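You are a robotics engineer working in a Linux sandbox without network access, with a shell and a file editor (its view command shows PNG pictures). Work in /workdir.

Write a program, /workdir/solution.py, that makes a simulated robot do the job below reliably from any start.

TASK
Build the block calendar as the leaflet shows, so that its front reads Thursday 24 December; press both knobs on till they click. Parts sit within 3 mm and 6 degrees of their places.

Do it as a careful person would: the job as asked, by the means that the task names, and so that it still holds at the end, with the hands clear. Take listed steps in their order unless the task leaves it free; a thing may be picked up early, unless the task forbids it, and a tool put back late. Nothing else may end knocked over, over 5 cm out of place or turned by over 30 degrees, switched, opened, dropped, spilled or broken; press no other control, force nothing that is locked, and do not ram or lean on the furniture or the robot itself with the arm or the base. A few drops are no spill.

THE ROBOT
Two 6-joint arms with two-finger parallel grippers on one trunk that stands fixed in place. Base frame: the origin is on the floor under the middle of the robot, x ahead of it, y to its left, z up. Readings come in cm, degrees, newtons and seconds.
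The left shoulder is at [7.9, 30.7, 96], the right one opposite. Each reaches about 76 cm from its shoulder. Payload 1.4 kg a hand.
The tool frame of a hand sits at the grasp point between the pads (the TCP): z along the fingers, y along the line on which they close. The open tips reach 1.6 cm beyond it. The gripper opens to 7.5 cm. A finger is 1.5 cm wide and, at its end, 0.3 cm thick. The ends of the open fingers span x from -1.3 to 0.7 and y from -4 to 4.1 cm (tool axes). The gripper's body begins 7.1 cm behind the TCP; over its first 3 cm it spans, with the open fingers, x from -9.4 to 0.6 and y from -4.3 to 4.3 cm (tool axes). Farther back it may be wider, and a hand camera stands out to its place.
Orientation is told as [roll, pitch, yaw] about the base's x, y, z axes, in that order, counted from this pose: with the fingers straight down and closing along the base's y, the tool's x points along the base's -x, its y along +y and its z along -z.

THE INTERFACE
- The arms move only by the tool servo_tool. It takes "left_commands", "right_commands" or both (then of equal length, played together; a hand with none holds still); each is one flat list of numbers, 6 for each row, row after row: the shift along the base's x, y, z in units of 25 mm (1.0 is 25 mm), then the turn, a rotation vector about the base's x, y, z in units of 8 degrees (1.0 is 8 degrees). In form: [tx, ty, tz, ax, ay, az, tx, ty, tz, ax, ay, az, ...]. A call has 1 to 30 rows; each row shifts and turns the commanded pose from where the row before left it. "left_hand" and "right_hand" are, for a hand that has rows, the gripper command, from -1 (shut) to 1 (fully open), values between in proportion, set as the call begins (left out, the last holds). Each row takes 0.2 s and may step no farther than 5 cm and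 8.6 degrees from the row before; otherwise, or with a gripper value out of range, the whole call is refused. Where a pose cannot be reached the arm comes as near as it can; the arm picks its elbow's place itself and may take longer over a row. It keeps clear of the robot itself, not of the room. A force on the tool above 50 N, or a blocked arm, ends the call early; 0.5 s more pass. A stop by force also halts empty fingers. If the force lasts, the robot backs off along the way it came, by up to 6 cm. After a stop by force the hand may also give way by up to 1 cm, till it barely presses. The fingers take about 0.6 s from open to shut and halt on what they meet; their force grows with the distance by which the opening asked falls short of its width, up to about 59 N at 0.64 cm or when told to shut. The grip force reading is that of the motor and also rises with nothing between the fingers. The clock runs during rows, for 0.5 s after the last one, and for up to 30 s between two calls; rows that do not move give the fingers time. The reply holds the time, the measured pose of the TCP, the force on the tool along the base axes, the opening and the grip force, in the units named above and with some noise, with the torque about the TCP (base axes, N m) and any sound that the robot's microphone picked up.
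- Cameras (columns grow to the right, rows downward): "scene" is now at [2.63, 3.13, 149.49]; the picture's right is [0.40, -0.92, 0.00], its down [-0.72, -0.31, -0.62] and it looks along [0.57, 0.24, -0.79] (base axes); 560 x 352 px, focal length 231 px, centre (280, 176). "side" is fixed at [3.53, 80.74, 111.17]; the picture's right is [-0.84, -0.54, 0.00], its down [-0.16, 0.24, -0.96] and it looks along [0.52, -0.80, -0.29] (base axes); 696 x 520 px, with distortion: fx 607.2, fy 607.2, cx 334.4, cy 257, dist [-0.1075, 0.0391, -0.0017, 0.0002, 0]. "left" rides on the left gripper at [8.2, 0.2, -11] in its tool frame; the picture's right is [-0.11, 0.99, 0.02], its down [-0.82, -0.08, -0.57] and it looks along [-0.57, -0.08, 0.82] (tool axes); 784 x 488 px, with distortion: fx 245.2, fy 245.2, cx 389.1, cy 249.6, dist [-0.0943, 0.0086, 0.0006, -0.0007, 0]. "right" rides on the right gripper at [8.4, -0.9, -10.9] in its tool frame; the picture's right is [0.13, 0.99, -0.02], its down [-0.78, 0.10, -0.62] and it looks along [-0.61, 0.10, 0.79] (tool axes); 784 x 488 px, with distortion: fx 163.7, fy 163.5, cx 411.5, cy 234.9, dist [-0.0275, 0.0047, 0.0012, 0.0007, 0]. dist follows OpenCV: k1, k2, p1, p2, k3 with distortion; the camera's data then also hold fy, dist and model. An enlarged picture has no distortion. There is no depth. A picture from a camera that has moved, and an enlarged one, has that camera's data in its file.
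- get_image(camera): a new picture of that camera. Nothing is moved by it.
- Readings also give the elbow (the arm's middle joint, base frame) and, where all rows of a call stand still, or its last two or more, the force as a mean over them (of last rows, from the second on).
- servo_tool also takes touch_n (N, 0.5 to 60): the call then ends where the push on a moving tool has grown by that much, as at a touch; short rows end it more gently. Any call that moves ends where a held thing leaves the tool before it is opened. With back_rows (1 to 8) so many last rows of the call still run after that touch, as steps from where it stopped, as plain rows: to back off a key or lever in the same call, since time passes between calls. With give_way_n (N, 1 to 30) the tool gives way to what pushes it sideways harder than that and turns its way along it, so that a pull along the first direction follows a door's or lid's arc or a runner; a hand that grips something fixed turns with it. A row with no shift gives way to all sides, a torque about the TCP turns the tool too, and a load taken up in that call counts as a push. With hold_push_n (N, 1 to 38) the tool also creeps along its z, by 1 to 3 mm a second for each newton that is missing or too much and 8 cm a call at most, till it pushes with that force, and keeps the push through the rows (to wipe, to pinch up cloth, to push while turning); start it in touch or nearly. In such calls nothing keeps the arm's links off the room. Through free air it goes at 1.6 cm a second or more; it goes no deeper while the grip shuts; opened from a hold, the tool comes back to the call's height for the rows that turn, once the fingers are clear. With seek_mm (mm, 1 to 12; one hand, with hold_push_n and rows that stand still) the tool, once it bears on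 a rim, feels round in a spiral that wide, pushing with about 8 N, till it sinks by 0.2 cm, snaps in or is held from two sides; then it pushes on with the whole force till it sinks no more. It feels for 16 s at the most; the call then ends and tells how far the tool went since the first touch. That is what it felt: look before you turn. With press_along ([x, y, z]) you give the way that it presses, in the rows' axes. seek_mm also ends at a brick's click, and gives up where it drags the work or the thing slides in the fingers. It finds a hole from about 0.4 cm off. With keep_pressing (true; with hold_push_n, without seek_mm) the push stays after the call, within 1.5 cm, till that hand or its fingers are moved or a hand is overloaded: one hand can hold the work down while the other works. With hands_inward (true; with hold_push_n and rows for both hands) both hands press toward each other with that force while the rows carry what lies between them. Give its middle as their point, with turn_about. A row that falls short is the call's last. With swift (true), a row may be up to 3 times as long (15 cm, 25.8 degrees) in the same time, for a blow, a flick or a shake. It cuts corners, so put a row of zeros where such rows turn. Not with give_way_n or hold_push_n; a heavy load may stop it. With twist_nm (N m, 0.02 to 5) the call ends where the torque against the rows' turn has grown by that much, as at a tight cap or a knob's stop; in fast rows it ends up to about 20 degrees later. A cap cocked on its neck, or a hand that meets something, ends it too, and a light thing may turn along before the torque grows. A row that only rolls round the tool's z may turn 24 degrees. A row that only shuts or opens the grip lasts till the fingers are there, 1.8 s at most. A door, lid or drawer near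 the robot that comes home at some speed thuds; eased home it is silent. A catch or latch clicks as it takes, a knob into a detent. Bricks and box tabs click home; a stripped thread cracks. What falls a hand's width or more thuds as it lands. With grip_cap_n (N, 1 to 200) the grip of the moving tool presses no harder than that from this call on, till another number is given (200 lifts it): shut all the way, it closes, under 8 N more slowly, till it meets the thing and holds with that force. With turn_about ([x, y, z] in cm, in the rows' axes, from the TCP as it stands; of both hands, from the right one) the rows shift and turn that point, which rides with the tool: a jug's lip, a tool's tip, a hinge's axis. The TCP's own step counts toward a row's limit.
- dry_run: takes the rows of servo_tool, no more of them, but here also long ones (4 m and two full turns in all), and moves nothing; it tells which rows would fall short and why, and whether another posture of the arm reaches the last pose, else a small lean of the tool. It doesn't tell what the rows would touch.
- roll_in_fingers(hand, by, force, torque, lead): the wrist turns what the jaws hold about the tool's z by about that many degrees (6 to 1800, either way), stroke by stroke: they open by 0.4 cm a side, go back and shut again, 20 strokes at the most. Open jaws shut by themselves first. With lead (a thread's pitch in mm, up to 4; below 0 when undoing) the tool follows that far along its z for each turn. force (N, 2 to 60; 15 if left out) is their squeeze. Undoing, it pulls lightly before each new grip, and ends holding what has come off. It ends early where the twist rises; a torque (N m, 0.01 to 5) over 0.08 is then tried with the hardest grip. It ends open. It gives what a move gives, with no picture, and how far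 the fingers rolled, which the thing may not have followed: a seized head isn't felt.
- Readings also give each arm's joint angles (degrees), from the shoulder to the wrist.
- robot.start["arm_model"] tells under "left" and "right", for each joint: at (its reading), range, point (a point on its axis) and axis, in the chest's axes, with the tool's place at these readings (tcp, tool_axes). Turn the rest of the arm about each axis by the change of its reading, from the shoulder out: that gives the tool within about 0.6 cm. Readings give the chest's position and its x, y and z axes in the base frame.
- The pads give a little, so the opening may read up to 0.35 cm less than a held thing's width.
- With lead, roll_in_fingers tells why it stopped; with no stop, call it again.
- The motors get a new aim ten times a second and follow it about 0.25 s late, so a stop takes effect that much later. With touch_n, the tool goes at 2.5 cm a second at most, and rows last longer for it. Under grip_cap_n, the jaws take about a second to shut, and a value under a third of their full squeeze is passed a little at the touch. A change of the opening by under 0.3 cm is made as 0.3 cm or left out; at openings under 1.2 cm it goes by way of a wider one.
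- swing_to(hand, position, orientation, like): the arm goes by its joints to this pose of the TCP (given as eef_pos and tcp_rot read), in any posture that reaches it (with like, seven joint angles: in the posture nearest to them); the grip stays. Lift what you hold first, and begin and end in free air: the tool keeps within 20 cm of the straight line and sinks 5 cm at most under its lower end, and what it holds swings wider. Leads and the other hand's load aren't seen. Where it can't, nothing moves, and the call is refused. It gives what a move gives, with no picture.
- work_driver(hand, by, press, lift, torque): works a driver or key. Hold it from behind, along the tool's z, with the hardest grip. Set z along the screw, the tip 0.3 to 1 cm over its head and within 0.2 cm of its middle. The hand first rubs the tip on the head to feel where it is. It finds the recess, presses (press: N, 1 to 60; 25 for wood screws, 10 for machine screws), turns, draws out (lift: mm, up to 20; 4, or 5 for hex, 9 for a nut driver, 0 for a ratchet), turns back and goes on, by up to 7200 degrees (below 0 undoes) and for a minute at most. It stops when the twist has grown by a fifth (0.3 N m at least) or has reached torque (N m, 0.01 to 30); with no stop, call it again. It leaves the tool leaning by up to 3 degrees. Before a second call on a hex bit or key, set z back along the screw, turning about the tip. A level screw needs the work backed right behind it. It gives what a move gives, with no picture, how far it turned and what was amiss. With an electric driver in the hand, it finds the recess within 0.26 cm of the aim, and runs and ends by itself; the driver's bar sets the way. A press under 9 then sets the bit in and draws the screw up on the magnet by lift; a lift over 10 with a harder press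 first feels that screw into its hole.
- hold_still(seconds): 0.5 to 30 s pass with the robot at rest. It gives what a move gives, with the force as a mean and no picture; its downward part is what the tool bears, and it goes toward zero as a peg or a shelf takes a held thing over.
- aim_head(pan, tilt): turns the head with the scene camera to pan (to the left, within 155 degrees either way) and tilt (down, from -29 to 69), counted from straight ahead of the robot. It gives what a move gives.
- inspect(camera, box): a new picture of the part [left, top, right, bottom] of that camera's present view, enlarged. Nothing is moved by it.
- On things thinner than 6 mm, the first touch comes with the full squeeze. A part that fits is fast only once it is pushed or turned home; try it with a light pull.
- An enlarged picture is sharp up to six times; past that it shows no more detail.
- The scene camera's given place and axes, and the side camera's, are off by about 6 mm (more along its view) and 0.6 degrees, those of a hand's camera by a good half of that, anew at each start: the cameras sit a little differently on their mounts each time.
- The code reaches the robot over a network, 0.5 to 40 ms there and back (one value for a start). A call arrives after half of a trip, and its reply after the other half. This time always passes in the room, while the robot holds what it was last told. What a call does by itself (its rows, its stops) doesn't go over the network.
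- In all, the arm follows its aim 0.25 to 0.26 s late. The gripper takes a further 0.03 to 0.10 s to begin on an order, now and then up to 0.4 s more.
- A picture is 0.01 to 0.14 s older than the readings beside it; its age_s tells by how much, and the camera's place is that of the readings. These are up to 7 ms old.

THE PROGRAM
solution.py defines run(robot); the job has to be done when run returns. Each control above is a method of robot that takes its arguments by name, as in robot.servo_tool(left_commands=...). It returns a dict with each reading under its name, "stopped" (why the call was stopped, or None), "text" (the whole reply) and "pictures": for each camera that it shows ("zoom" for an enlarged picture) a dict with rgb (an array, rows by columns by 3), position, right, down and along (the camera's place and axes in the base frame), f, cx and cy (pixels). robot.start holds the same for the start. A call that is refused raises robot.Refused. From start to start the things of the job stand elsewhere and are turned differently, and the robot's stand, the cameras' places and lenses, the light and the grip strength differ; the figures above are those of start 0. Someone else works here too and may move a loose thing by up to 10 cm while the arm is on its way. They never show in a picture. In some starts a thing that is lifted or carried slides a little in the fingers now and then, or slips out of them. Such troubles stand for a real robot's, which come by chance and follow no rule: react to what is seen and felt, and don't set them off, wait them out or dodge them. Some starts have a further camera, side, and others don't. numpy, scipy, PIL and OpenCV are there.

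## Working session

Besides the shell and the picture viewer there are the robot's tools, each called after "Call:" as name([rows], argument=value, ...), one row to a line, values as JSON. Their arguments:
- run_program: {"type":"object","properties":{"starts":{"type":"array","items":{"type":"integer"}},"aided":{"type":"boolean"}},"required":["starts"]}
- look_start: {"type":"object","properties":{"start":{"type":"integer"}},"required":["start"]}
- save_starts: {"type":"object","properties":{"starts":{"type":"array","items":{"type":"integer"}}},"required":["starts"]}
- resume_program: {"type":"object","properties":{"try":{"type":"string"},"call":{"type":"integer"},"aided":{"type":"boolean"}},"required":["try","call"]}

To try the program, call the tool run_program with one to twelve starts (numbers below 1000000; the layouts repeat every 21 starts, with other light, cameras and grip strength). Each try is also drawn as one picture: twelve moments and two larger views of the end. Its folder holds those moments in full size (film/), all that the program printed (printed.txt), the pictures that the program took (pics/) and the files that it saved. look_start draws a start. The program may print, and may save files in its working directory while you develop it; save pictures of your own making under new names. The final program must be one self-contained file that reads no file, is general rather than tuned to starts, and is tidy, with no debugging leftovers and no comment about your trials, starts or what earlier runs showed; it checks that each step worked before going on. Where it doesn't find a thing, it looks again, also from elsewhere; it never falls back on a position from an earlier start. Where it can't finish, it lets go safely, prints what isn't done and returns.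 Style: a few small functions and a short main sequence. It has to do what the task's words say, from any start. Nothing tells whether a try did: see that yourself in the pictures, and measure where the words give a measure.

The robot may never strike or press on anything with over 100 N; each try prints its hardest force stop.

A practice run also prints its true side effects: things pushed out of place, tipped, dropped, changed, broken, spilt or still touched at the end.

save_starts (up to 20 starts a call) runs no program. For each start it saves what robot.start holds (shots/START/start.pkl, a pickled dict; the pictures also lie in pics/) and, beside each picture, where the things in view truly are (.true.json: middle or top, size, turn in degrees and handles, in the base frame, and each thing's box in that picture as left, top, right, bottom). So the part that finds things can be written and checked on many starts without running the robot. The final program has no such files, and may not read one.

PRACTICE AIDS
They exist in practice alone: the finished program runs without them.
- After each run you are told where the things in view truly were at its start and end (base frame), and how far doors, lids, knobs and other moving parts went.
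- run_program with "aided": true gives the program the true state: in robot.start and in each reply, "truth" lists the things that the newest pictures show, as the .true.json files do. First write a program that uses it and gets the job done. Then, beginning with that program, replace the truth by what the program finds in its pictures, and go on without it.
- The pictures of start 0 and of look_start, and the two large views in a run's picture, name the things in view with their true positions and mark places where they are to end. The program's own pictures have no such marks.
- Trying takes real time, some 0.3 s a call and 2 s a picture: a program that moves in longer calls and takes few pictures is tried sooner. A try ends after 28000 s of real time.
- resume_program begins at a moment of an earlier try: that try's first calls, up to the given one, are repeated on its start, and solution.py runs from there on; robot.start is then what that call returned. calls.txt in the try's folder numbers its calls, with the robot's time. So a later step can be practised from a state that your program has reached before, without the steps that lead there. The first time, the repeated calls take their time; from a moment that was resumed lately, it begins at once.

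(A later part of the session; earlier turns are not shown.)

```bash
cd /workdir && cat src/h_bench.py src/i_survey.py
```

```text
# ---------------------------------------------------------------- the bench: looking at things

CORNER, CELL, GRID = np.array([0.0, -84.0]), 0.4, (230, 420)     # the map of the table
TALLEST = 30        # no thing on the table is taken to be higher
MATCH = 0.55        # the share of its lines that must show for a part to count as seen again
SURE_MATCH = 0.73   # and for it to count as found
LEGIBLE = 0.5       # how well a print must agree to count as read


class Bench:
    """The robot, the table and the parts."""

    def __init__(self, robot):
        self.robot, self.belief = robot, Belief()
        self.sizes = self.belief.add([1.5, 0.05], [robot.start["chest position"][2] - 22, 0.97])
        self.arms = [Arm(robot, self.belief, name) for name in ("left", "right")]
        self.parts = [Part(self.belief, kind) for kind in kit() for _ in kind.homes or [None]]
        self.plinth = self.parts[0]
        robot.aim_head(pan=0, tilt=58)
        robot.hold_still(seconds=0.5)
        self.head = Head(self.belief, robot.get_image(camera="scene")["pictures"]["scene"])
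        self.clutter = np.zeros(GRID)
        self.bare = np.zeros(GRID, bool)

    @property
    def table(self):
        return self.belief.x[self.sizes][0]

    @property
    def scale(self):
        return self.belief.x[self.sizes][1]

    def known(self):
        return [part for part in self.parts if part.T is not None
                and (part.carrier is not self.plinth or self.plinth.T is not None)]

    def built(self):
        return [part for part in self.known() if self.plinth in (part, part.carrier)]

    def sized(self, T):
        """The map from a shape's nominal cm to the room, for a part at this pose."""
        return T @ np.diag([self.scale] * 3 + [1])

    def corners(self, part, T=None):
        return apply(self.sized(part.pose if T is None else T), part.shape.corners)

    def grounded(self, part, T):
        """The pose raised or lowered till the part touches the table."""
        return pose((self.table - self.corners(part, T)[..., 2].min(-1))[..., None] * Z) @ T

    def rest(self, part, T):
        """Notes that the part lies on the table the way that this pose is turned."""
        height = (self.grounded(part, T)[2, 3] - self.table) / self.scale
        now, rates = self.belief.linear(lambda x: pose(-(x[..., self.sizes] @ (1, height))[..., None] * Z) @ part.place(x))
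        tilt = rad(4 if part.kind.symmetry > 2 else 0.1)
        information = np.diag([0, 0, 0.01 ** -2, tilt ** -2, tilt ** -2, 0])
        miss = np.append(-now[:3, 3], np.cross(now[:3, :3] @ T[2, :3], Z))
        self.belief.learn(rates, information, information @ miss)

    def suppose(self, eye, part, T):
        """Takes the part to lie on the table about where the eye would see this pose."""
        seen = inv(eye.camera(self.belief.x)) @ T
        part.put(None, lambda x: eye.camera(x) @ seen, scatter(0.4, (10, 10, 8)))
        part.home = None
        self.belief.spread[part.slot, part.slot][:3, :3] += np.outer(*[T[:3, 3] - eye.camera(self.belief.x)[:3, 3]] * 2)
        self.rest(part, T)

    def overlaps(self, part):
        """Whether the part's middle lies in another part."""
        return any(other.shape.distance(apply(inv(self.sized(other.pose)), part.pose[None, :3, 3]))[0] < 0.2
                   for other in self.known() if other is not part and other.carrier is None)

    def snap(self, eye, points, finest=50):
        """An enlarged picture of these points, with at most so many pixels to the cm."""
        lens, points = eye.lens, apply(inv(eye.camera(self.belief.x)), points)
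        size = np.array(lens["rgb"].shape[1::-1])
        matrix = np.array([[lens["f"], 0, lens["cx"]], [0, lens.get("fy", lens["f"]), lens["cy"]], [0, 0, 1]])
        rays = np.clip(points / np.maximum(points[:, 2:], 1), -1.5, 1.5)
        pixels = cv2.projectPoints(rays, np.zeros(3), np.zeros(3), matrix, np.array(lens.get("dist", [0] * 5), float))[0]
        low, high = pixels[:, 0].min(0), pixels[:, 0].max(0)
        zoom = min(*(size / (high - low + 1)), finest * np.median(points[:, 2]) / lens["f"])
        half = size / np.clip(zoom, 1.2, 6) / 2
        middle = np.clip((low + high) / 2, half, size - half)
        reply = self.robot.inspect(camera=eye.name, box=np.append(middle - half, middle + half).tolist())
        return View(reply["pictures"]["zoom"])

    def screen(self, eye, part):
        """A test of which points, given in the camera's axes and nominal cm, other things hide."""
        camera = self.sized(eye.camera(self.belief.x))
        covers = [(self.sized(other.pose), other.shape.solids, 0.0) for other in self.known() if other is not part]
        covers += [(arm.pose, hand_solids(arm.opening), 0.08) for arm in self.arms]
        covers = [(inv(T) @ camera, solids, margin) for T, solids, margin in covers]
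        return lambda points: np.any([solid.hides(apply(T, points), T[:3, 3], margin)
                                      for T, solids, margin in covers for solid in solids], axis=0)

    def sighting(self, eye, part):
        """The part's pose in the camera's axes and nominal cm, with its rates."""
        def place(x):
            T = inv(eye.camera(x)) @ part.place(x)
            T[..., :3, 3] /= x[..., self.sizes][..., 1:] + x[..., part.bulk]
            return T
        return self.belief.linear(place)

    def fit(self, eye, view, part):
        """The part's best pose in the view near where it is thought to be, or None if it is out of sight."""
        prior, rates = self.sighting(eye, part)
        upset = rates[:, part.slot] * part.upset()
        spread = rates @ self.belief.spread @ rates.T + upset @ upset.T + np.diag(scatter(0.05, 0.3) ** 2)
        fit = fit_shape(view, part.shape, prior, spread, self.screen(eye, part))
        return fit if fit and fit.share > 0.15 else None

    def measure(self, eye, view, part):
        """Learns from the view where the part is and which faces it shows. Tells whether it was there."""
        fit, (prior, rates) = self.fit(eye, view, part), self.sighting(eye, part)
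        if fit is None or fit.match < MATCH:
            return False
        evidence = weigh_fit(fit, prior, view, part.shape)
        if self.belief.weigh(rates, *evidence)[2] > 20:
            self.belief.loosen(part.slot, part.upset())
        if self.belief.weigh(rates, *evidence)[2] > 60:
            return False
        self.belief.learn(rates, *evidence)
        if part.shape.lettering:
            scores = read_print(view, part.shape.lettering, fit.T, self.screen(eye, part))
            if scores.max() > max(scores[0] + 0.2, LEGIBLE):
                part.T = part.T @ part.shape.lettering.turns[scores.argmax()]
        return True

    def look(self, eye, parts, border=1.5):
        """Takes one picture of the parts and measures them. Gives those that it found."""
        if eye in self.arms:
            self.belief.loosen(eye.play, 0.3 * PLAY)
        points = np.concatenate([self.corners(part) for part in parts])
        view = self.snap(eye, np.concatenate([points + border * way for way in (X, Y, Z, -X, -Y, -Z)]))
        for part in parts:
            self.belief.loosen(part.slot, 0.04 * part.upset())
        return [part for part in sorted(parts, key=lambda part: -part.shape.size.max()) if self.measure(eye, view, part)]

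    def look_at_fingers(self, arm):
        """Learns how the hand's camera sits from where it sees the fingertips."""
        solids = hand_solids(arm.opening)
        tips = Shape(rounded=solids[:2])
        view = self.snap(arm, apply(arm.pose, 1.4 * tips.corners))
        prior, rates = self.belief.linear(lambda x: inv(arm.camera(x)) @ arm.place(x))
        fit = fit_shape(view, tips, prior, np.diag(scatter(0.5, 0.35) ** 2), lambda p: apply(inv(prior), p)[:, 2] < -0.6)
        if fit is not None and fit.match > MATCH:
            self.belief.learn(rates, *weigh_fit(fit, prior, view, tips))
            return True
        return False

    def heights(self, without=()):
        """The map of how high things stand on the table."""
        heights = self.clutter.copy()
        for part in self.known():
            if part not in without and part.carrier not in self.arms:
                for solid in part.shape.solids:
                    corners = apply(self.sized(part.pose), solid.corners)
                    heights = np.maximum(heights, footprint(corners) * (corners[:, 2].max() - self.table))
        chest = footprint(box((0, 15.8), 92, 0.1).corners)
        return np.maximum(heights, chest * (self.arms[0].chain.points[1, 2] - 6.5 - self.table))


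def place_of(cells):
    return CORNER + (cells + 0.5) * CELL


def footprint(points):
    cells = cv2.convexHull(np.int32(((points[:, :2] - CORNER) / CELL - 0.5)[:, ::-1] * 16))
    return cv2.fillConvexPoly(np.zeros(GRID, np.uint8), cells, 1, shift=4)


def weigh_fit(fit, prior, view, shape):
    """A fit's information and pull on the prior pose, less for what blur and a rough model can feign."""
    blur = 0.4 * norm(fit.T[:3, 3]) / view.f + (0.02 if shape.size.max() < 3 else 0.004 + 0.1 * shape.bevel)
    depth = np.append(fit.T[:3, 3], (0, 0, 0)) * 2 * blur / shape.size.max()
    floor = np.diag(np.repeat([blur, 3 * blur / shape.size.max()], 3) ** 2) + np.outer(depth, depth)
    soften = inv(np.eye(6) + fit.information @ floor)
    return soften @ fit.information, soften @ (fit.information @ gap(prior, fit.T) + fit.pull)


class Space:
    """How far places above the table are from the things on it."""

    def __init__(self, bench, without=()):
        self.table, heights = bench.table, bench.heights(without)
        flat = np.array([cv2.distanceTransform(np.uint8(heights <= level * CELL), cv2.DIST_L2, 5) for level in range(100)])
        flat = np.minimum(flat, 30) ** 2
        squares = flat.copy()
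        for up in range(1, 30):
            np.minimum(squares[up:], flat[:-up] + up ** 2, out=squares[up:])
        self.field = (np.sqrt(squares) - 0.5) * CELL

    def distance(self, points):
        cells = ((points - np.append(CORNER, self.table)) / CELL).astype(np.int32)
        x, y, z = (np.clip(cells[..., k], 0, count - 1) for k, count in enumerate((*GRID, len(self.field))))
        return self.field[z, x, y]

    def clearance(self, arm, q, opening):
        middles, radii = arm.balls(q, opening)
        return (self.distance(middles) - radii).min(-1)


# ---------------------------------------------------------------- mapping the table and finding the parts

OPPONENTS = np.float32([(1, 0, 0), (-1, -1, 1), (0, 1, 0)])     # from red, green, blue to redder, bluer, brighter


def likeness(colours, kind):
    return np.exp(-norm((colours - kind.colour) / (0.2 + abs(kind.colour[0]) / 3, 0.45, 0.8)) ** 2)


class TopView:
    """The table's plane as the scene camera shows it, on the cells of the map."""

    def __init__(self, bench):
        self.bench, self.eye = bench, bench.head.camera(bench.belief.x)[:3, 3]
        image, middle = self.mosaic(), np.s_[150:330, 270:570]
        usual = np.median(image[middle], (0, 1))
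        colours = (image - usual)[..., :3] @ OPPONENTS
        like = (norm(cv2.medianBlur(colours, 5)[..., :2]) < 0.065) & (colours[..., 2] > -0.9)
        even = like & (image[..., 3] < 0.002 + 2.2 * usual[3])
        labels = ndimage.label(ndimage.binary_opening(even, np.ones((11, 11))))[0]
        table = labels == 1 + np.bincount(labels[middle].ravel())[1:].argmax()
        table = ndimage.binary_dilation(table, None, 20, ndimage.binary_opening(even, np.ones((3, 3))))
        self.colours, self.bare = colours[::2, ::2], ndimage.binary_dilation(table, np.ones((3, 3)), 2, like)[::2, ::2]
        self.top = ndimage.binary_erosion(footprint(place_of(np.argwhere(self.bare))), iterations=2)

    def mosaic(self):
        """The logarithms of the colours and the strength of the edges, two pixels to a cell."""
        bench, image = self.bench, np.zeros((2 * GRID[0], 2 * GRID[1], 4), np.float32)
        corners = np.float32([(100, 200), (100, 600), (400, 200), (400, 600)])
        points = np.insert(place_of((corners - 0.5) / 2), 2, bench.table, 1)
        for x, y in itertools.product((66, 35), (-54, 54, -18, 18)):
            view = bench.snap(bench.head, box(34, 34, 1).corners + (x, y, bench.table), 8)
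            logs = np.log(view.smooth + 8)
            edges = np.hypot(*np.gradient(logs - cv2.GaussianBlur(logs, (0, 0), 1.5), axis=(0, 1))).mean(-1)
            pixels = view.pixels(apply(inv(bench.head.camera(bench.belief.x)), points))
            warp = cv2.getPerspectiveTransform(np.float32(pixels), corners[:, ::-1].copy())
            cv2.warpPerspective(np.dstack([logs, cv2.GaussianBlur(edges, (0, 0), 0.8)]), warp, image.shape[1::-1],
                                image, borderMode=cv2.BORDER_TRANSPARENT)
        return image

    def strange(self, margin):
        """The cells that show neither the bare table nor a known part."""
        hidden = np.zeros(GRID, np.uint8)
        for part in self.bench.known():
            for solid in part.shape.solids:
                rays = apply(self.bench.sized(part.pose), solid.corners) - self.eye
                hidden |= footprint(self.eye + rays * (self.bench.table - self.eye[2]) / rays[:, 2:])
        return self.top & ~self.bare & ~ndimage.binary_dilation(hidden, iterations=margin)

    def candidates(self, kind):
        """Places amid bare table where a patch of the kind's colour shows."""
        strange = self.strange(1)
        around = cv2.blur(np.float32(self.top & ~strange), (int((kind.shape.size.max() + 8) / CELL),) * 2)
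        return patches(self.bench, self.eye, kind, strange * likeness(self.colours, kind), around - 0.42)

    def clutter(self):
        """How high other things can be. Small ones and the mint post holder are as high as a column can rise with
        no bare table showing behind it. All else counts as tall, and so does what the shoulders hide."""
        standing, heights = ndimage.binary_opening(self.strange(3), np.ones((3, 3))), np.zeros(GRID)
        things = ndimage.label(standing)[0]
        mint = norm((self.colours[..., :2] - (-0.24, 0.02)) / (0.16, 0.22)) < 1
        cells, minty = (np.bincount(things.ravel(), mask.ravel())[things] for mask in (standing, mint))
        tall = ndimage.binary_dilation((cells * CELL ** 2 > 20) & (minty < 0.55 * cells), iterations=3)
        tall |= ndimage.binary_dilation(tall, iterations=20) & ~self.top
        for side in (-1, 1):
            tall |= footprint(box((0, 22), (side * 54, side * 84), 1).corners) > 0
        foot = tuple(((self.eye[:2] - CORNER) / CELL)[::-1])
        for height in range(1, 7):
            heights[standing] = height
            warp = cv2.getRotationMatrix2D(foot, 0, 1 - height / (self.eye[2] - self.bench.table))
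            standing &= cv2.warpAffine(np.uint8(self.bare), warp, GRID[::-1]) == 0
        return np.maximum(heights, TALLEST * tall)


def patches(bench, eye, kind, like, trust):
    """Where parts of this kind would lie to give these patches on the map, the likeliest first."""
    merit = cv2.GaussianBlur(like, (0, 0), kind.shape.size.max() / 4 / CELL)
    merit *= (merit == ndimage.maximum_filter(merit, 7)) * trust
    cells = np.argwhere(merit > 0.01)
    points = np.insert(place_of(cells[np.argsort(-merit[tuple(cells.T)])[:6]]), 2, bench.table, 1)
    return points + (eye - points) * kind.shape.size[2] / 2 / (eye[2] - bench.table)


def lying_poses(bench, part, point):
    """The poses, unlike in their outlines, in which the part can lie on the table at this point."""
    poses = bench.grounded(part, pose(point) @ (spins(24) @ part.kind.rests[:, None]).reshape(-1, 4, 4))
    unlike = {frozenset(map(tuple, (bench.corners(part, T) + 0.001).round(1))): T for T in poses[::-1]}
    return list(unlike.values())


def likeliest(bench, eye, view, shape, poses, shifts, count=5):
    """Of all the poses with all the shifts, those at which the shape's lines lie nearest to the view's edges."""
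    camera, ranking = inv(eye.camera(bench.belief.x)), []
    for T in poses:
        seen = camera @ T
        seen[:3, 3] /= bench.scale
        outline = Outline(view, shape, seen, lambda points: np.zeros(len(points), bool))
        if outline.share > 0.5:
            points = apply(seen, outline.points[outline.few]) + (shifts @ camera[:3, :3].T / bench.scale)[:, None]
            costs = outline.misfit(view.pixels(points), (0.2 + shape.size.max() / 30) * view.f / seen[2, 3])
            ranking.append((costs.min(), pose(shifts[costs.argmin()]) @ T))
    return [T for _, T in sorted(ranking, key=lambda entry: entry[0])[:count]]


def against_table(view, colours):
    """Colours compared with that of the table, which fills most of the view."""
    return np.log((colours + 8) / (np.percentile(view.smooth[::6, ::6], 65, (0, 1)) + 8)) @ OPPONENTS


def colour_seen(view, shape, T):
    corners = shape.solids[0].corners
    inside = np.random.default_rng(0).dirichlet(np.full(len(corners), 3 / len(corners)), 200) @ corners
    return against_table(view, np.median(sample(view.smooth, view.pixels(apply(T, inside))), 0))


def lattice(reach):
    return np.array(list(itertools.product(*[np.arange(-reach, reach + 0.1, 0.25)] * 2, [0])))


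def convincing(bench, eye, view, part, fit):
    """Whether the lines, the colour and the print all speak for the part."""
    lettering = part.shape.lettering
    return (fit.share > 0.4 and fit.match > SURE_MATCH and not bench.overlaps(part)
            and likeness(colour_seen(view, part.shape, fit.T), part.kind) > 0.08
            and (not lettering or read_print(view, lettering, fit.T, bench.screen(eye, part)).max() > LEGIBLE))


def recognise(bench, eye, part, points, reach=3.0):
    """Looks for the part near each of the points, lying on the table in any way. Tells whether it was found."""
    finds = []
    for point in points:
        view = bench.snap(eye, point + box(*[part.shape.size.max() + 2 * reach] * 2, 4).corners)
        for T in likeliest(bench, eye, view, part.shape, lying_poses(bench, part, point), lattice(reach)):
            bench.suppose(eye, part, T)
            fit = bench.fit(eye, view, part)
            if fit and convincing(bench, eye, view, part, fit):
                lines = part.shape.lines(inv(fit.T)[:3, 3])[2].sum() * fit.share
                finds.append((fit.match * lines ** 0.3, fit.match, T, view))
        if any(find[1] > 0.88 for find in finds):
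            break
    if finds:
        _, _, T, view = max(finds, key=lambda find: find[0])
        bench.suppose(eye, part, T)
    if not finds or not bench.measure(eye, view, part):
        part.T = None
    return part.T is not None


def hidden_candidates(bench, arm, kind, bare):
    """Places that the scene camera does not see bare and where the hand's camera sees the kind's colour."""
    camera = arm.camera(bench.belief.x)
    view = bench.snap(arm, apply(camera, box(30, 20, (12, 13)).corners))
    points = apply(inv(camera), np.insert(place_of(np.moveaxis(np.indices(GRID), 0, -1)), 2, bench.table, -1))
    like = likeness(against_table(view, sample(view.smooth, view.pixels(points))), kind)
    return patches(bench, camera[:3, 3], kind, like * (view.shows(points) & ~bare & (norm(points) < 45)), 0.2)


def find_in_hand(bench, arm):
    """Measures how the held part sits, even if it has slid or turned between the pads. Tells whether it was seen."""
    part = arm.held
    if bench.look(arm, [part]):
        return True
    view = bench.snap(arm, part.pose[:3, 3] + box(*[part.shape.size.max() + 3] * 3).corners)
    poses = moved(part.pose, np.outer(rad(np.arange(-42, 43, 6)), np.append((0, 0, 0), arm.pose[:3, 1])))
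    for T in likeliest(bench, arm, view, part.shape, poses, lattice(2) @ arm.pose[:3, [0, 2, 1]].T, 3):
        before, part.T = part.T, moved(inv(arm.pose) @ T, -bench.belief.x[part.slot])
        bench.belief.loosen(part.slot, part.upset())
        if bench.measure(arm, view, part):
            return True
        part.T = before
    return False
```

```bash
cd /workdir && cat src/j_plan.py
```

```text
# ---------------------------------------------------------------- planning grips and places

HOVER = 4.5         # how far above a grip or a place the hand stops to look
HANDLING = 4.0      # what one more pick and place costs in a plan

Move = collections.namedtuple("Move", "arm grip width release rest")


def grips_of(bench, kind):
    """Tool poses in the part's axes at which the hand can hold it, and the widths there."""
    grips, widths = [], []
    for (axis, point, width), side in itertools.product(kind.grips, (-1, 1)):
        T = pose(np.multiply(point, bench.scale))
        ahead = X if axis[2] else -Z
        T[:3, :3] = np.stack([np.cross(side * axis, ahead), side * axis, ahead], 1)
        grips += list(T @ pose(turn=np.outer(rad(np.arange(0, 360, 7.5)), Y)) @ pose((-0.1, 0, -kind.depth)))
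        widths += [width * bench.scale] * 48
    grips, widths = np.array(grips), np.array(widths)
    fits = apply(bench.sized(inv(grips)), kind.shape.corners)[..., 2].min(-1) > -5.3
    return grips[fits], widths[fits]


def wide(width):
    """How far the fingers open to take a thing of this width."""
    return np.minimum(width + 1.6, 7.5)


def strain(bench, space, tools, widths):
    """For each arm, how awkward it is to come down to these tool poses; infinite where it cannot."""
    costs = np.full((len(bench.arms), *tools.shape[:-2]), np.inf)
    widths = np.broadcast_to(widths, tools.shape[:-2])
    middles, radii = hand_balls(0)
    radii = radii + 0.06 * norm(middles * (1, 0, 1) - (0, 0, 1.6))
    for width in np.unique(widths):
        chosen = (widths == width) & (tools[..., 2, 2] < -0.3)
        low = (tools[chosen][:, 2, :3] @ hand_balls(width + 0.4)[0].T - radii).min(-1) + tools[chosen][:, 2, 3]
        chosen[chosen] = low > bench.table + 0.03
        T = tools[chosen]
        for arm, cost in zip(bench.arms, costs):
            if len(T):
                q, room = arm.chain.inverse(T)
                room = np.minimum(room, arm.chain.inverse(pose(HOVER * Z) @ T)[1])
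                clear = np.zeros(len(T))
                if (room > rad(6)).any():
                    clear[room > rad(6)] = space.clearance(arm, q[room > rad(6)], wide(width))
                awkward = 2 * (1 + T[:, 2, 2]) + 3 * np.exp(-np.maximum(room, 0) / rad(10)) + 3 * np.exp(-clear / 0.6)
                cost[chosen] = np.where(clear > 0.2, awkward + 0.2 * np.abs(q[:, 5]) + np.abs(T[:, 2, 1]), np.inf)
    return costs


def grip_costs(bench, space, kind, poses, grips, widths):
    """The strain of each grip (arms, poses, grips), on the best of the part's like sides, and which that is."""
    costs = strain(bench, space, poses[:, None, None] @ spins(kind.symmetry)[:, None] @ grips, widths)
    return costs.min(2), costs.argmin(2)


def elbow_room(bench, space):
    """For each cell of the map, how far it is from things and from the end of the bare table."""
    return np.minimum(space.field[0], cv2.distanceTransform(np.uint8(bench.bare), cv2.DIST_L2, 5) * CELL)


def spare_room(bench, room, part, poses):
    """How much bare table the part has round it at these poses."""
    points = np.concatenate([part.shape.edges[::3, 0], part.shape.solids[0].corners])
    cells = ((apply(bench.sized(poses), points)[..., :2] - CORNER) / CELL).astype(int)
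    return room[tuple(np.moveaxis(np.clip(cells, 0, np.subtract(GRID, 1)), -1, 0))].min(-1)


def free_spots(bench, room, radius, count, apart):
    """Places with this much bare table round them, the handiest first."""
    cells = np.argwhere(room > radius)
    points = place_of(cells)
    reach = np.array([norm(points - arm.chain.points[0, :2]) for arm in bench.arms])
    merit = np.minimum(room[tuple(cells.T)], radius + 5) - 0.4 * np.abs(reach.min(0) - 38) - 0.25 * reach.max(0)
    merit[points[:, 0] < 24] = -np.inf
    spots = []
    while len(spots) < count and np.isfinite(merit).any():
        spots.append(np.append(points[merit.argmax()], 0))
        merit[norm(points - spots[-1][:2]) < apart] = -np.inf
    return np.array(spots).reshape(-1, 3)


def home_pose(bench, home):
    return bench.plinth.pose @ pose(np.multiply(home, bench.scale))


def seat_pose(bench, kind, home):
    """The pose in which the part is let go at its place."""
    edge = pose(-kind.shape.size * (0, 0.5, 0.5) * bench.scale)
    return home_pose(bench, home) @ edge @ pose(turn=rad(kind.home_lean) * X) @ inv(edge)


def plan_part(bench, part, home):
    """The first move of the easiest way home, by way of the table if need be. Its release is None if it gets there."""
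    kind, space = part.kind, Space(bench, [part])
    grips, widths = grips_of(bench, kind)
    taking, sides = grip_costs(bench, Space(bench, bench.built()) if part.carrier else space, kind, part.pose[None], grips, widths)
    seats = pose(np.outer((0, kind.entry), Z)) @ seat_pose(bench, kind, home)
    seating = grip_costs(bench, Space(bench, [part, *bench.built()]), kind, seats, grips, widths)[0].max(1)
    seating += np.where((np.abs(grips[:, 1, 1]) > 0.9) & (grips[:, 2, 2] < -0.9), 20 * (1 + grips[:, 2, 2]), np.inf)
    seating[:, np.abs((grips @ pose(kind.depth * Z))[:, 0, 3]) > 1] = np.inf
    onward, releases = seating, [None]
    spots = free_spots(bench, elbow_room(bench, space), norm(kind.shape.size[:2]) / 2 + 1.5, 10, 7)
    if (taking[:, 0] + seating).min() > HANDLING + 2 and len(spots):
        leans = pose(turn=rad([0 * X, *kind.leans, *np.negative(kind.leans)]))
        turned_at = (pose(spots)[:, None] @ spins(12)).reshape(-1, 1, 1, 4, 4)
        releases = bench.grounded(part, turned_at @ leans @ kind.rests[:, None]).reshape(-1, len(leans), 4, 4)
        costs = strain(bench, space, releases[:, :, None] @ grips, widths)
        leaning = norm(gap(leans[0], leans))[:, None] ** 2 * 7
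        for _ in range(3):
            by_table = costs + leaning + HANDLING + (costs[:, :, 0] + onward[:, None]).min((0, 2))[:, None, None]
            onward = np.minimum(seating, by_table.min((1, 2)))
    total = taking[:, 0] + onward + 0.2 * np.abs((grips @ pose(kind.depth * Z))[:, 0, 3])
    if not np.isfinite(total.min()):
        return None
    a, g = np.unravel_index(total.argmin(), total.shape)
    side = spins(kind.symmetry)[sides[a, 0, g]]
    if seating[a, g] <= onward[a, g]:
        return Move(bench.arms[a], side @ grips[g], widths[g], None, None)
    spot, lean = np.unravel_index(by_table[a, :, :, g].argmin(), releases.shape[:2])
    return Move(bench.arms[a], side @ grips[g], widths[g], releases[spot, lean] @ inv(side), releases[spot, 0] @ inv(side))


def site_costs(bench, space, sites):
    """How hard it is to build on the plinth at these poses. It is best if both arms reach and it faces the robot."""
    seats = [seat_pose(bench, part.kind, home) @ pose(part.kind.depth * Z)
             for part in (bench.parts[1], bench.parts[5], bench.parts[7]) for home in part.kind.homes]
    tools = sites[:, None, None] @ (inv(bench.plinth.pose) @ seats)[:, None] @ spins(2) @ pose(turn=np.pi * Y)
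    costs = strain(bench, space, tools, 4.2).min(3).max(2)
    return 3 * costs.min(0) + 3 * np.minimum(costs.max(0), 3.5) + (1 - sites[:, 0, 1])


def plan_plinth(bench):
    """The move that brings the plinth to the best site. Its arm is None if the plinth stands well as it is."""
    part, space = bench.plinth, Space(bench, [bench.plinth])
    grips, widths = grips_of(bench, part.kind)
    taking = grip_costs(bench, space, part.kind, part.pose[None], grips, widths)[0]
    room = elbow_room(bench, space)
    sites = bench.grounded(part, (pose(free_spots(bench, room, 5.5, 60, 3))[:, None] @ spins(24)).reshape(-1, 4, 4))
    spare = spare_room(bench, room, part, sites)
    sites, spare = sites[spare > 1.5], spare[spare > 1.5]
    building = site_costs(bench, Space(bench, bench.parts), np.concatenate([[part.pose], sites]))
    total = taking + grip_costs(bench, space, part.kind, sites, grips, widths)[0]
    total = 0.5 * total + (building[1:] + 6 * np.exp(-spare / 2))[:, None]
    if np.isfinite(building[0]) and building[0] < total.min(initial=np.inf) + 2:
        return Move(None, None, None, None, None)
    if not np.isfinite(total.min(initial=np.inf)):
        return None
    a, site, g = np.unravel_index(total.argmin(), total.shape)
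    return Move(bench.arms[a], grips[g], widths[g], sites[site], sites[site])


def tools_at(tips, back=0.0):
    """For each place of the fingertips, tool poses that lean every way and stand so far back from it."""
    leans = pose(turn=rad([0 * X, 20 * Y, -20 * Y, 35 * Y, -35 * Y, 25 * X, -25 * X, 45 * X, -45 * X]))
    return pose(tips)[..., None, :, :] @ (spins(12)[:, None] @ leans @ pose((1.6 + back) * Z, np.pi * Y)).reshape(-1, 4, 4)


def least(costs, lack):
    """The index of the least cost."""
    if not np.isfinite(costs).any():
        raise Trouble(lack)
    return np.unravel_index(costs.argmin(), costs.shape)


def plan_nudge(bench, part):
    """The push with shut fingers after which the part is easiest to take: the arm, its first and its last pose."""
    space, middle = Space(bench, [part]), part.pose[:3, 3]
    contacts, along = (np.tile(column, (2, 1)) for column in Solid(bench.corners(part)).outline(middle + 1e3 * Z, 28))
    contacts[:, 2], lengths = bench.table + 0.65, np.repeat([3.5, 7], 28)[:, None]
    ways = unit(np.cross(along, Z))
    ways *= np.sign(dot(ways, middle - contacts))[:, None]
    levers, gyration = np.cross(contacts - middle, ways)[:, 2:], (0.28 * norm(part.shape.size[:2])) ** 2
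    pushed = moved(part.pose, np.hstack([ways * gyration, levers * Z]) * lengths / (gyration + levers ** 2))
    starts, ends = tools_at(contacts - 2.2 * ways), tools_at(contacts + lengths * ways)
    pushing = strain(bench, Space(bench), starts, 0.0) + strain(bench, space, ends, 0.0)
    taking = grip_costs(bench, space, part.kind, pushed, *grips_of(bench, part.kind))[0].min((0, 2))
    reach = np.min([norm(pushed[:, :2, 3] - arm.chain.points[0, :2]) for arm in bench.arms], 0)
    spare = spare_room(bench, elbow_room(bench, space), part, pushed)
    outcome = np.minimum(taking, 6) + 0.3 * np.abs(reach - 40) + 8 * np.exp(-spare / 1.5)
    outcome += 10 * (np.abs(levers * lengths) > 1.1 * (gyration + levers ** 2))[:, 0]
    a, push, tool = least(0.3 * pushing + outcome[:, None], f"neither hand gets at the {part.kind.name}")
    return bench.arms[a], starts[push, tool], ends[push, tool]


def plan_setting_aside(bench, arm):
    """The handiest pose on the table for the part that the hand holds."""
    part, space = arm.held, Space(bench)
    spots = free_spots(bench, elbow_room(bench, space), part.shape.size.max() / 2 + 1.5, 20, 6)
    rests = bench.grounded(part, (pose(spots)[:, None, None] @ spins(12)[:, None] @ part.kind.rests).reshape(-1, 4, 4))
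    costs = strain(bench, space, holding_at(arm, rests), arm.opening)[bench.arms.index(arm)]
    return rests[least(costs, f"there is no room for the {part.kind.name}")]


def holding_at(arm, T):
    """The tool pose that brings the held part to this pose."""
    return T @ inv(arm.held.pose) @ arm.pose


def route(bench, arm, goal):
    """Postures that take the arm and what it holds to the goal, clear of all things."""
    chain, chance, space = arm.chain, np.random.default_rng(0), Space(bench)
    ends = np.array([arm.q, goal])
    lifts = np.repeat([0, 3, 6, 10, 15, 22, 30], 20)
    vias = chain.inverse(pose(lifts[:, None, None] * Z) @ chain.forward(ends))[0]
    stray = np.tile(np.linspace(0, 1, 20), 7)[:, None, None] * chance.random((len(vias), 2, 1))
    vias += stray * ((PARKED - vias) * (0, 1, 1, 1, 1, 0) + chance.normal(size=vias.shape) * rad([15, 8, 8, 8, 8, 30]))
    vias = np.clip(vias, chain.limits[:, 0] + rad([5, 5, 30, 5, 5, 5]), chain.limits[:, 1] - rad(5))
    stops = np.concatenate([np.broadcast_to(arm.q, (len(vias), 1, 6)), vias, np.broadcast_to(goal, (len(vias), 1, 6))], 1)
    q = np.concatenate([np.linspace(stops[:, k], stops[:, k + 1], count, axis=1) for k, count in enumerate((12, 36, 12))], 1)
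    middles, radii = arm.balls(q, arm.opening)
    tools = chain.forward(q)
    if arm.held:
        load = apply(inv(arm.pose), bench.corners(arm.held))
        load = chance.dirichlet(np.full(len(load), 0.6 / len(load)), 60) @ load
        middles, radii = np.concatenate([middles, apply(tools, load)], -2), np.append(radii, np.full(len(load), 0.3))
    clear = (np.minimum(space.distance(middles), middles[..., 2] - bench.table) - radii).min(-1)
    tips = tools[..., :3, 3]
    wanted = np.minimum(2.5, np.minimum(*(clear[:, [k]] + 0.3 * norm(tips - tips[:, [k]]) for k in (0, -1))))
    lack = np.maximum(wanted - clear, 0).max(1)
    best = np.argmin(norm(np.diff(stops, axis=1)).sum(1) + 4 * lack)
    if lack[best] > 1.8:
        raise Trouble(f"the {arm.name} arm has no clear way")
    return stops[best, 1:]
```

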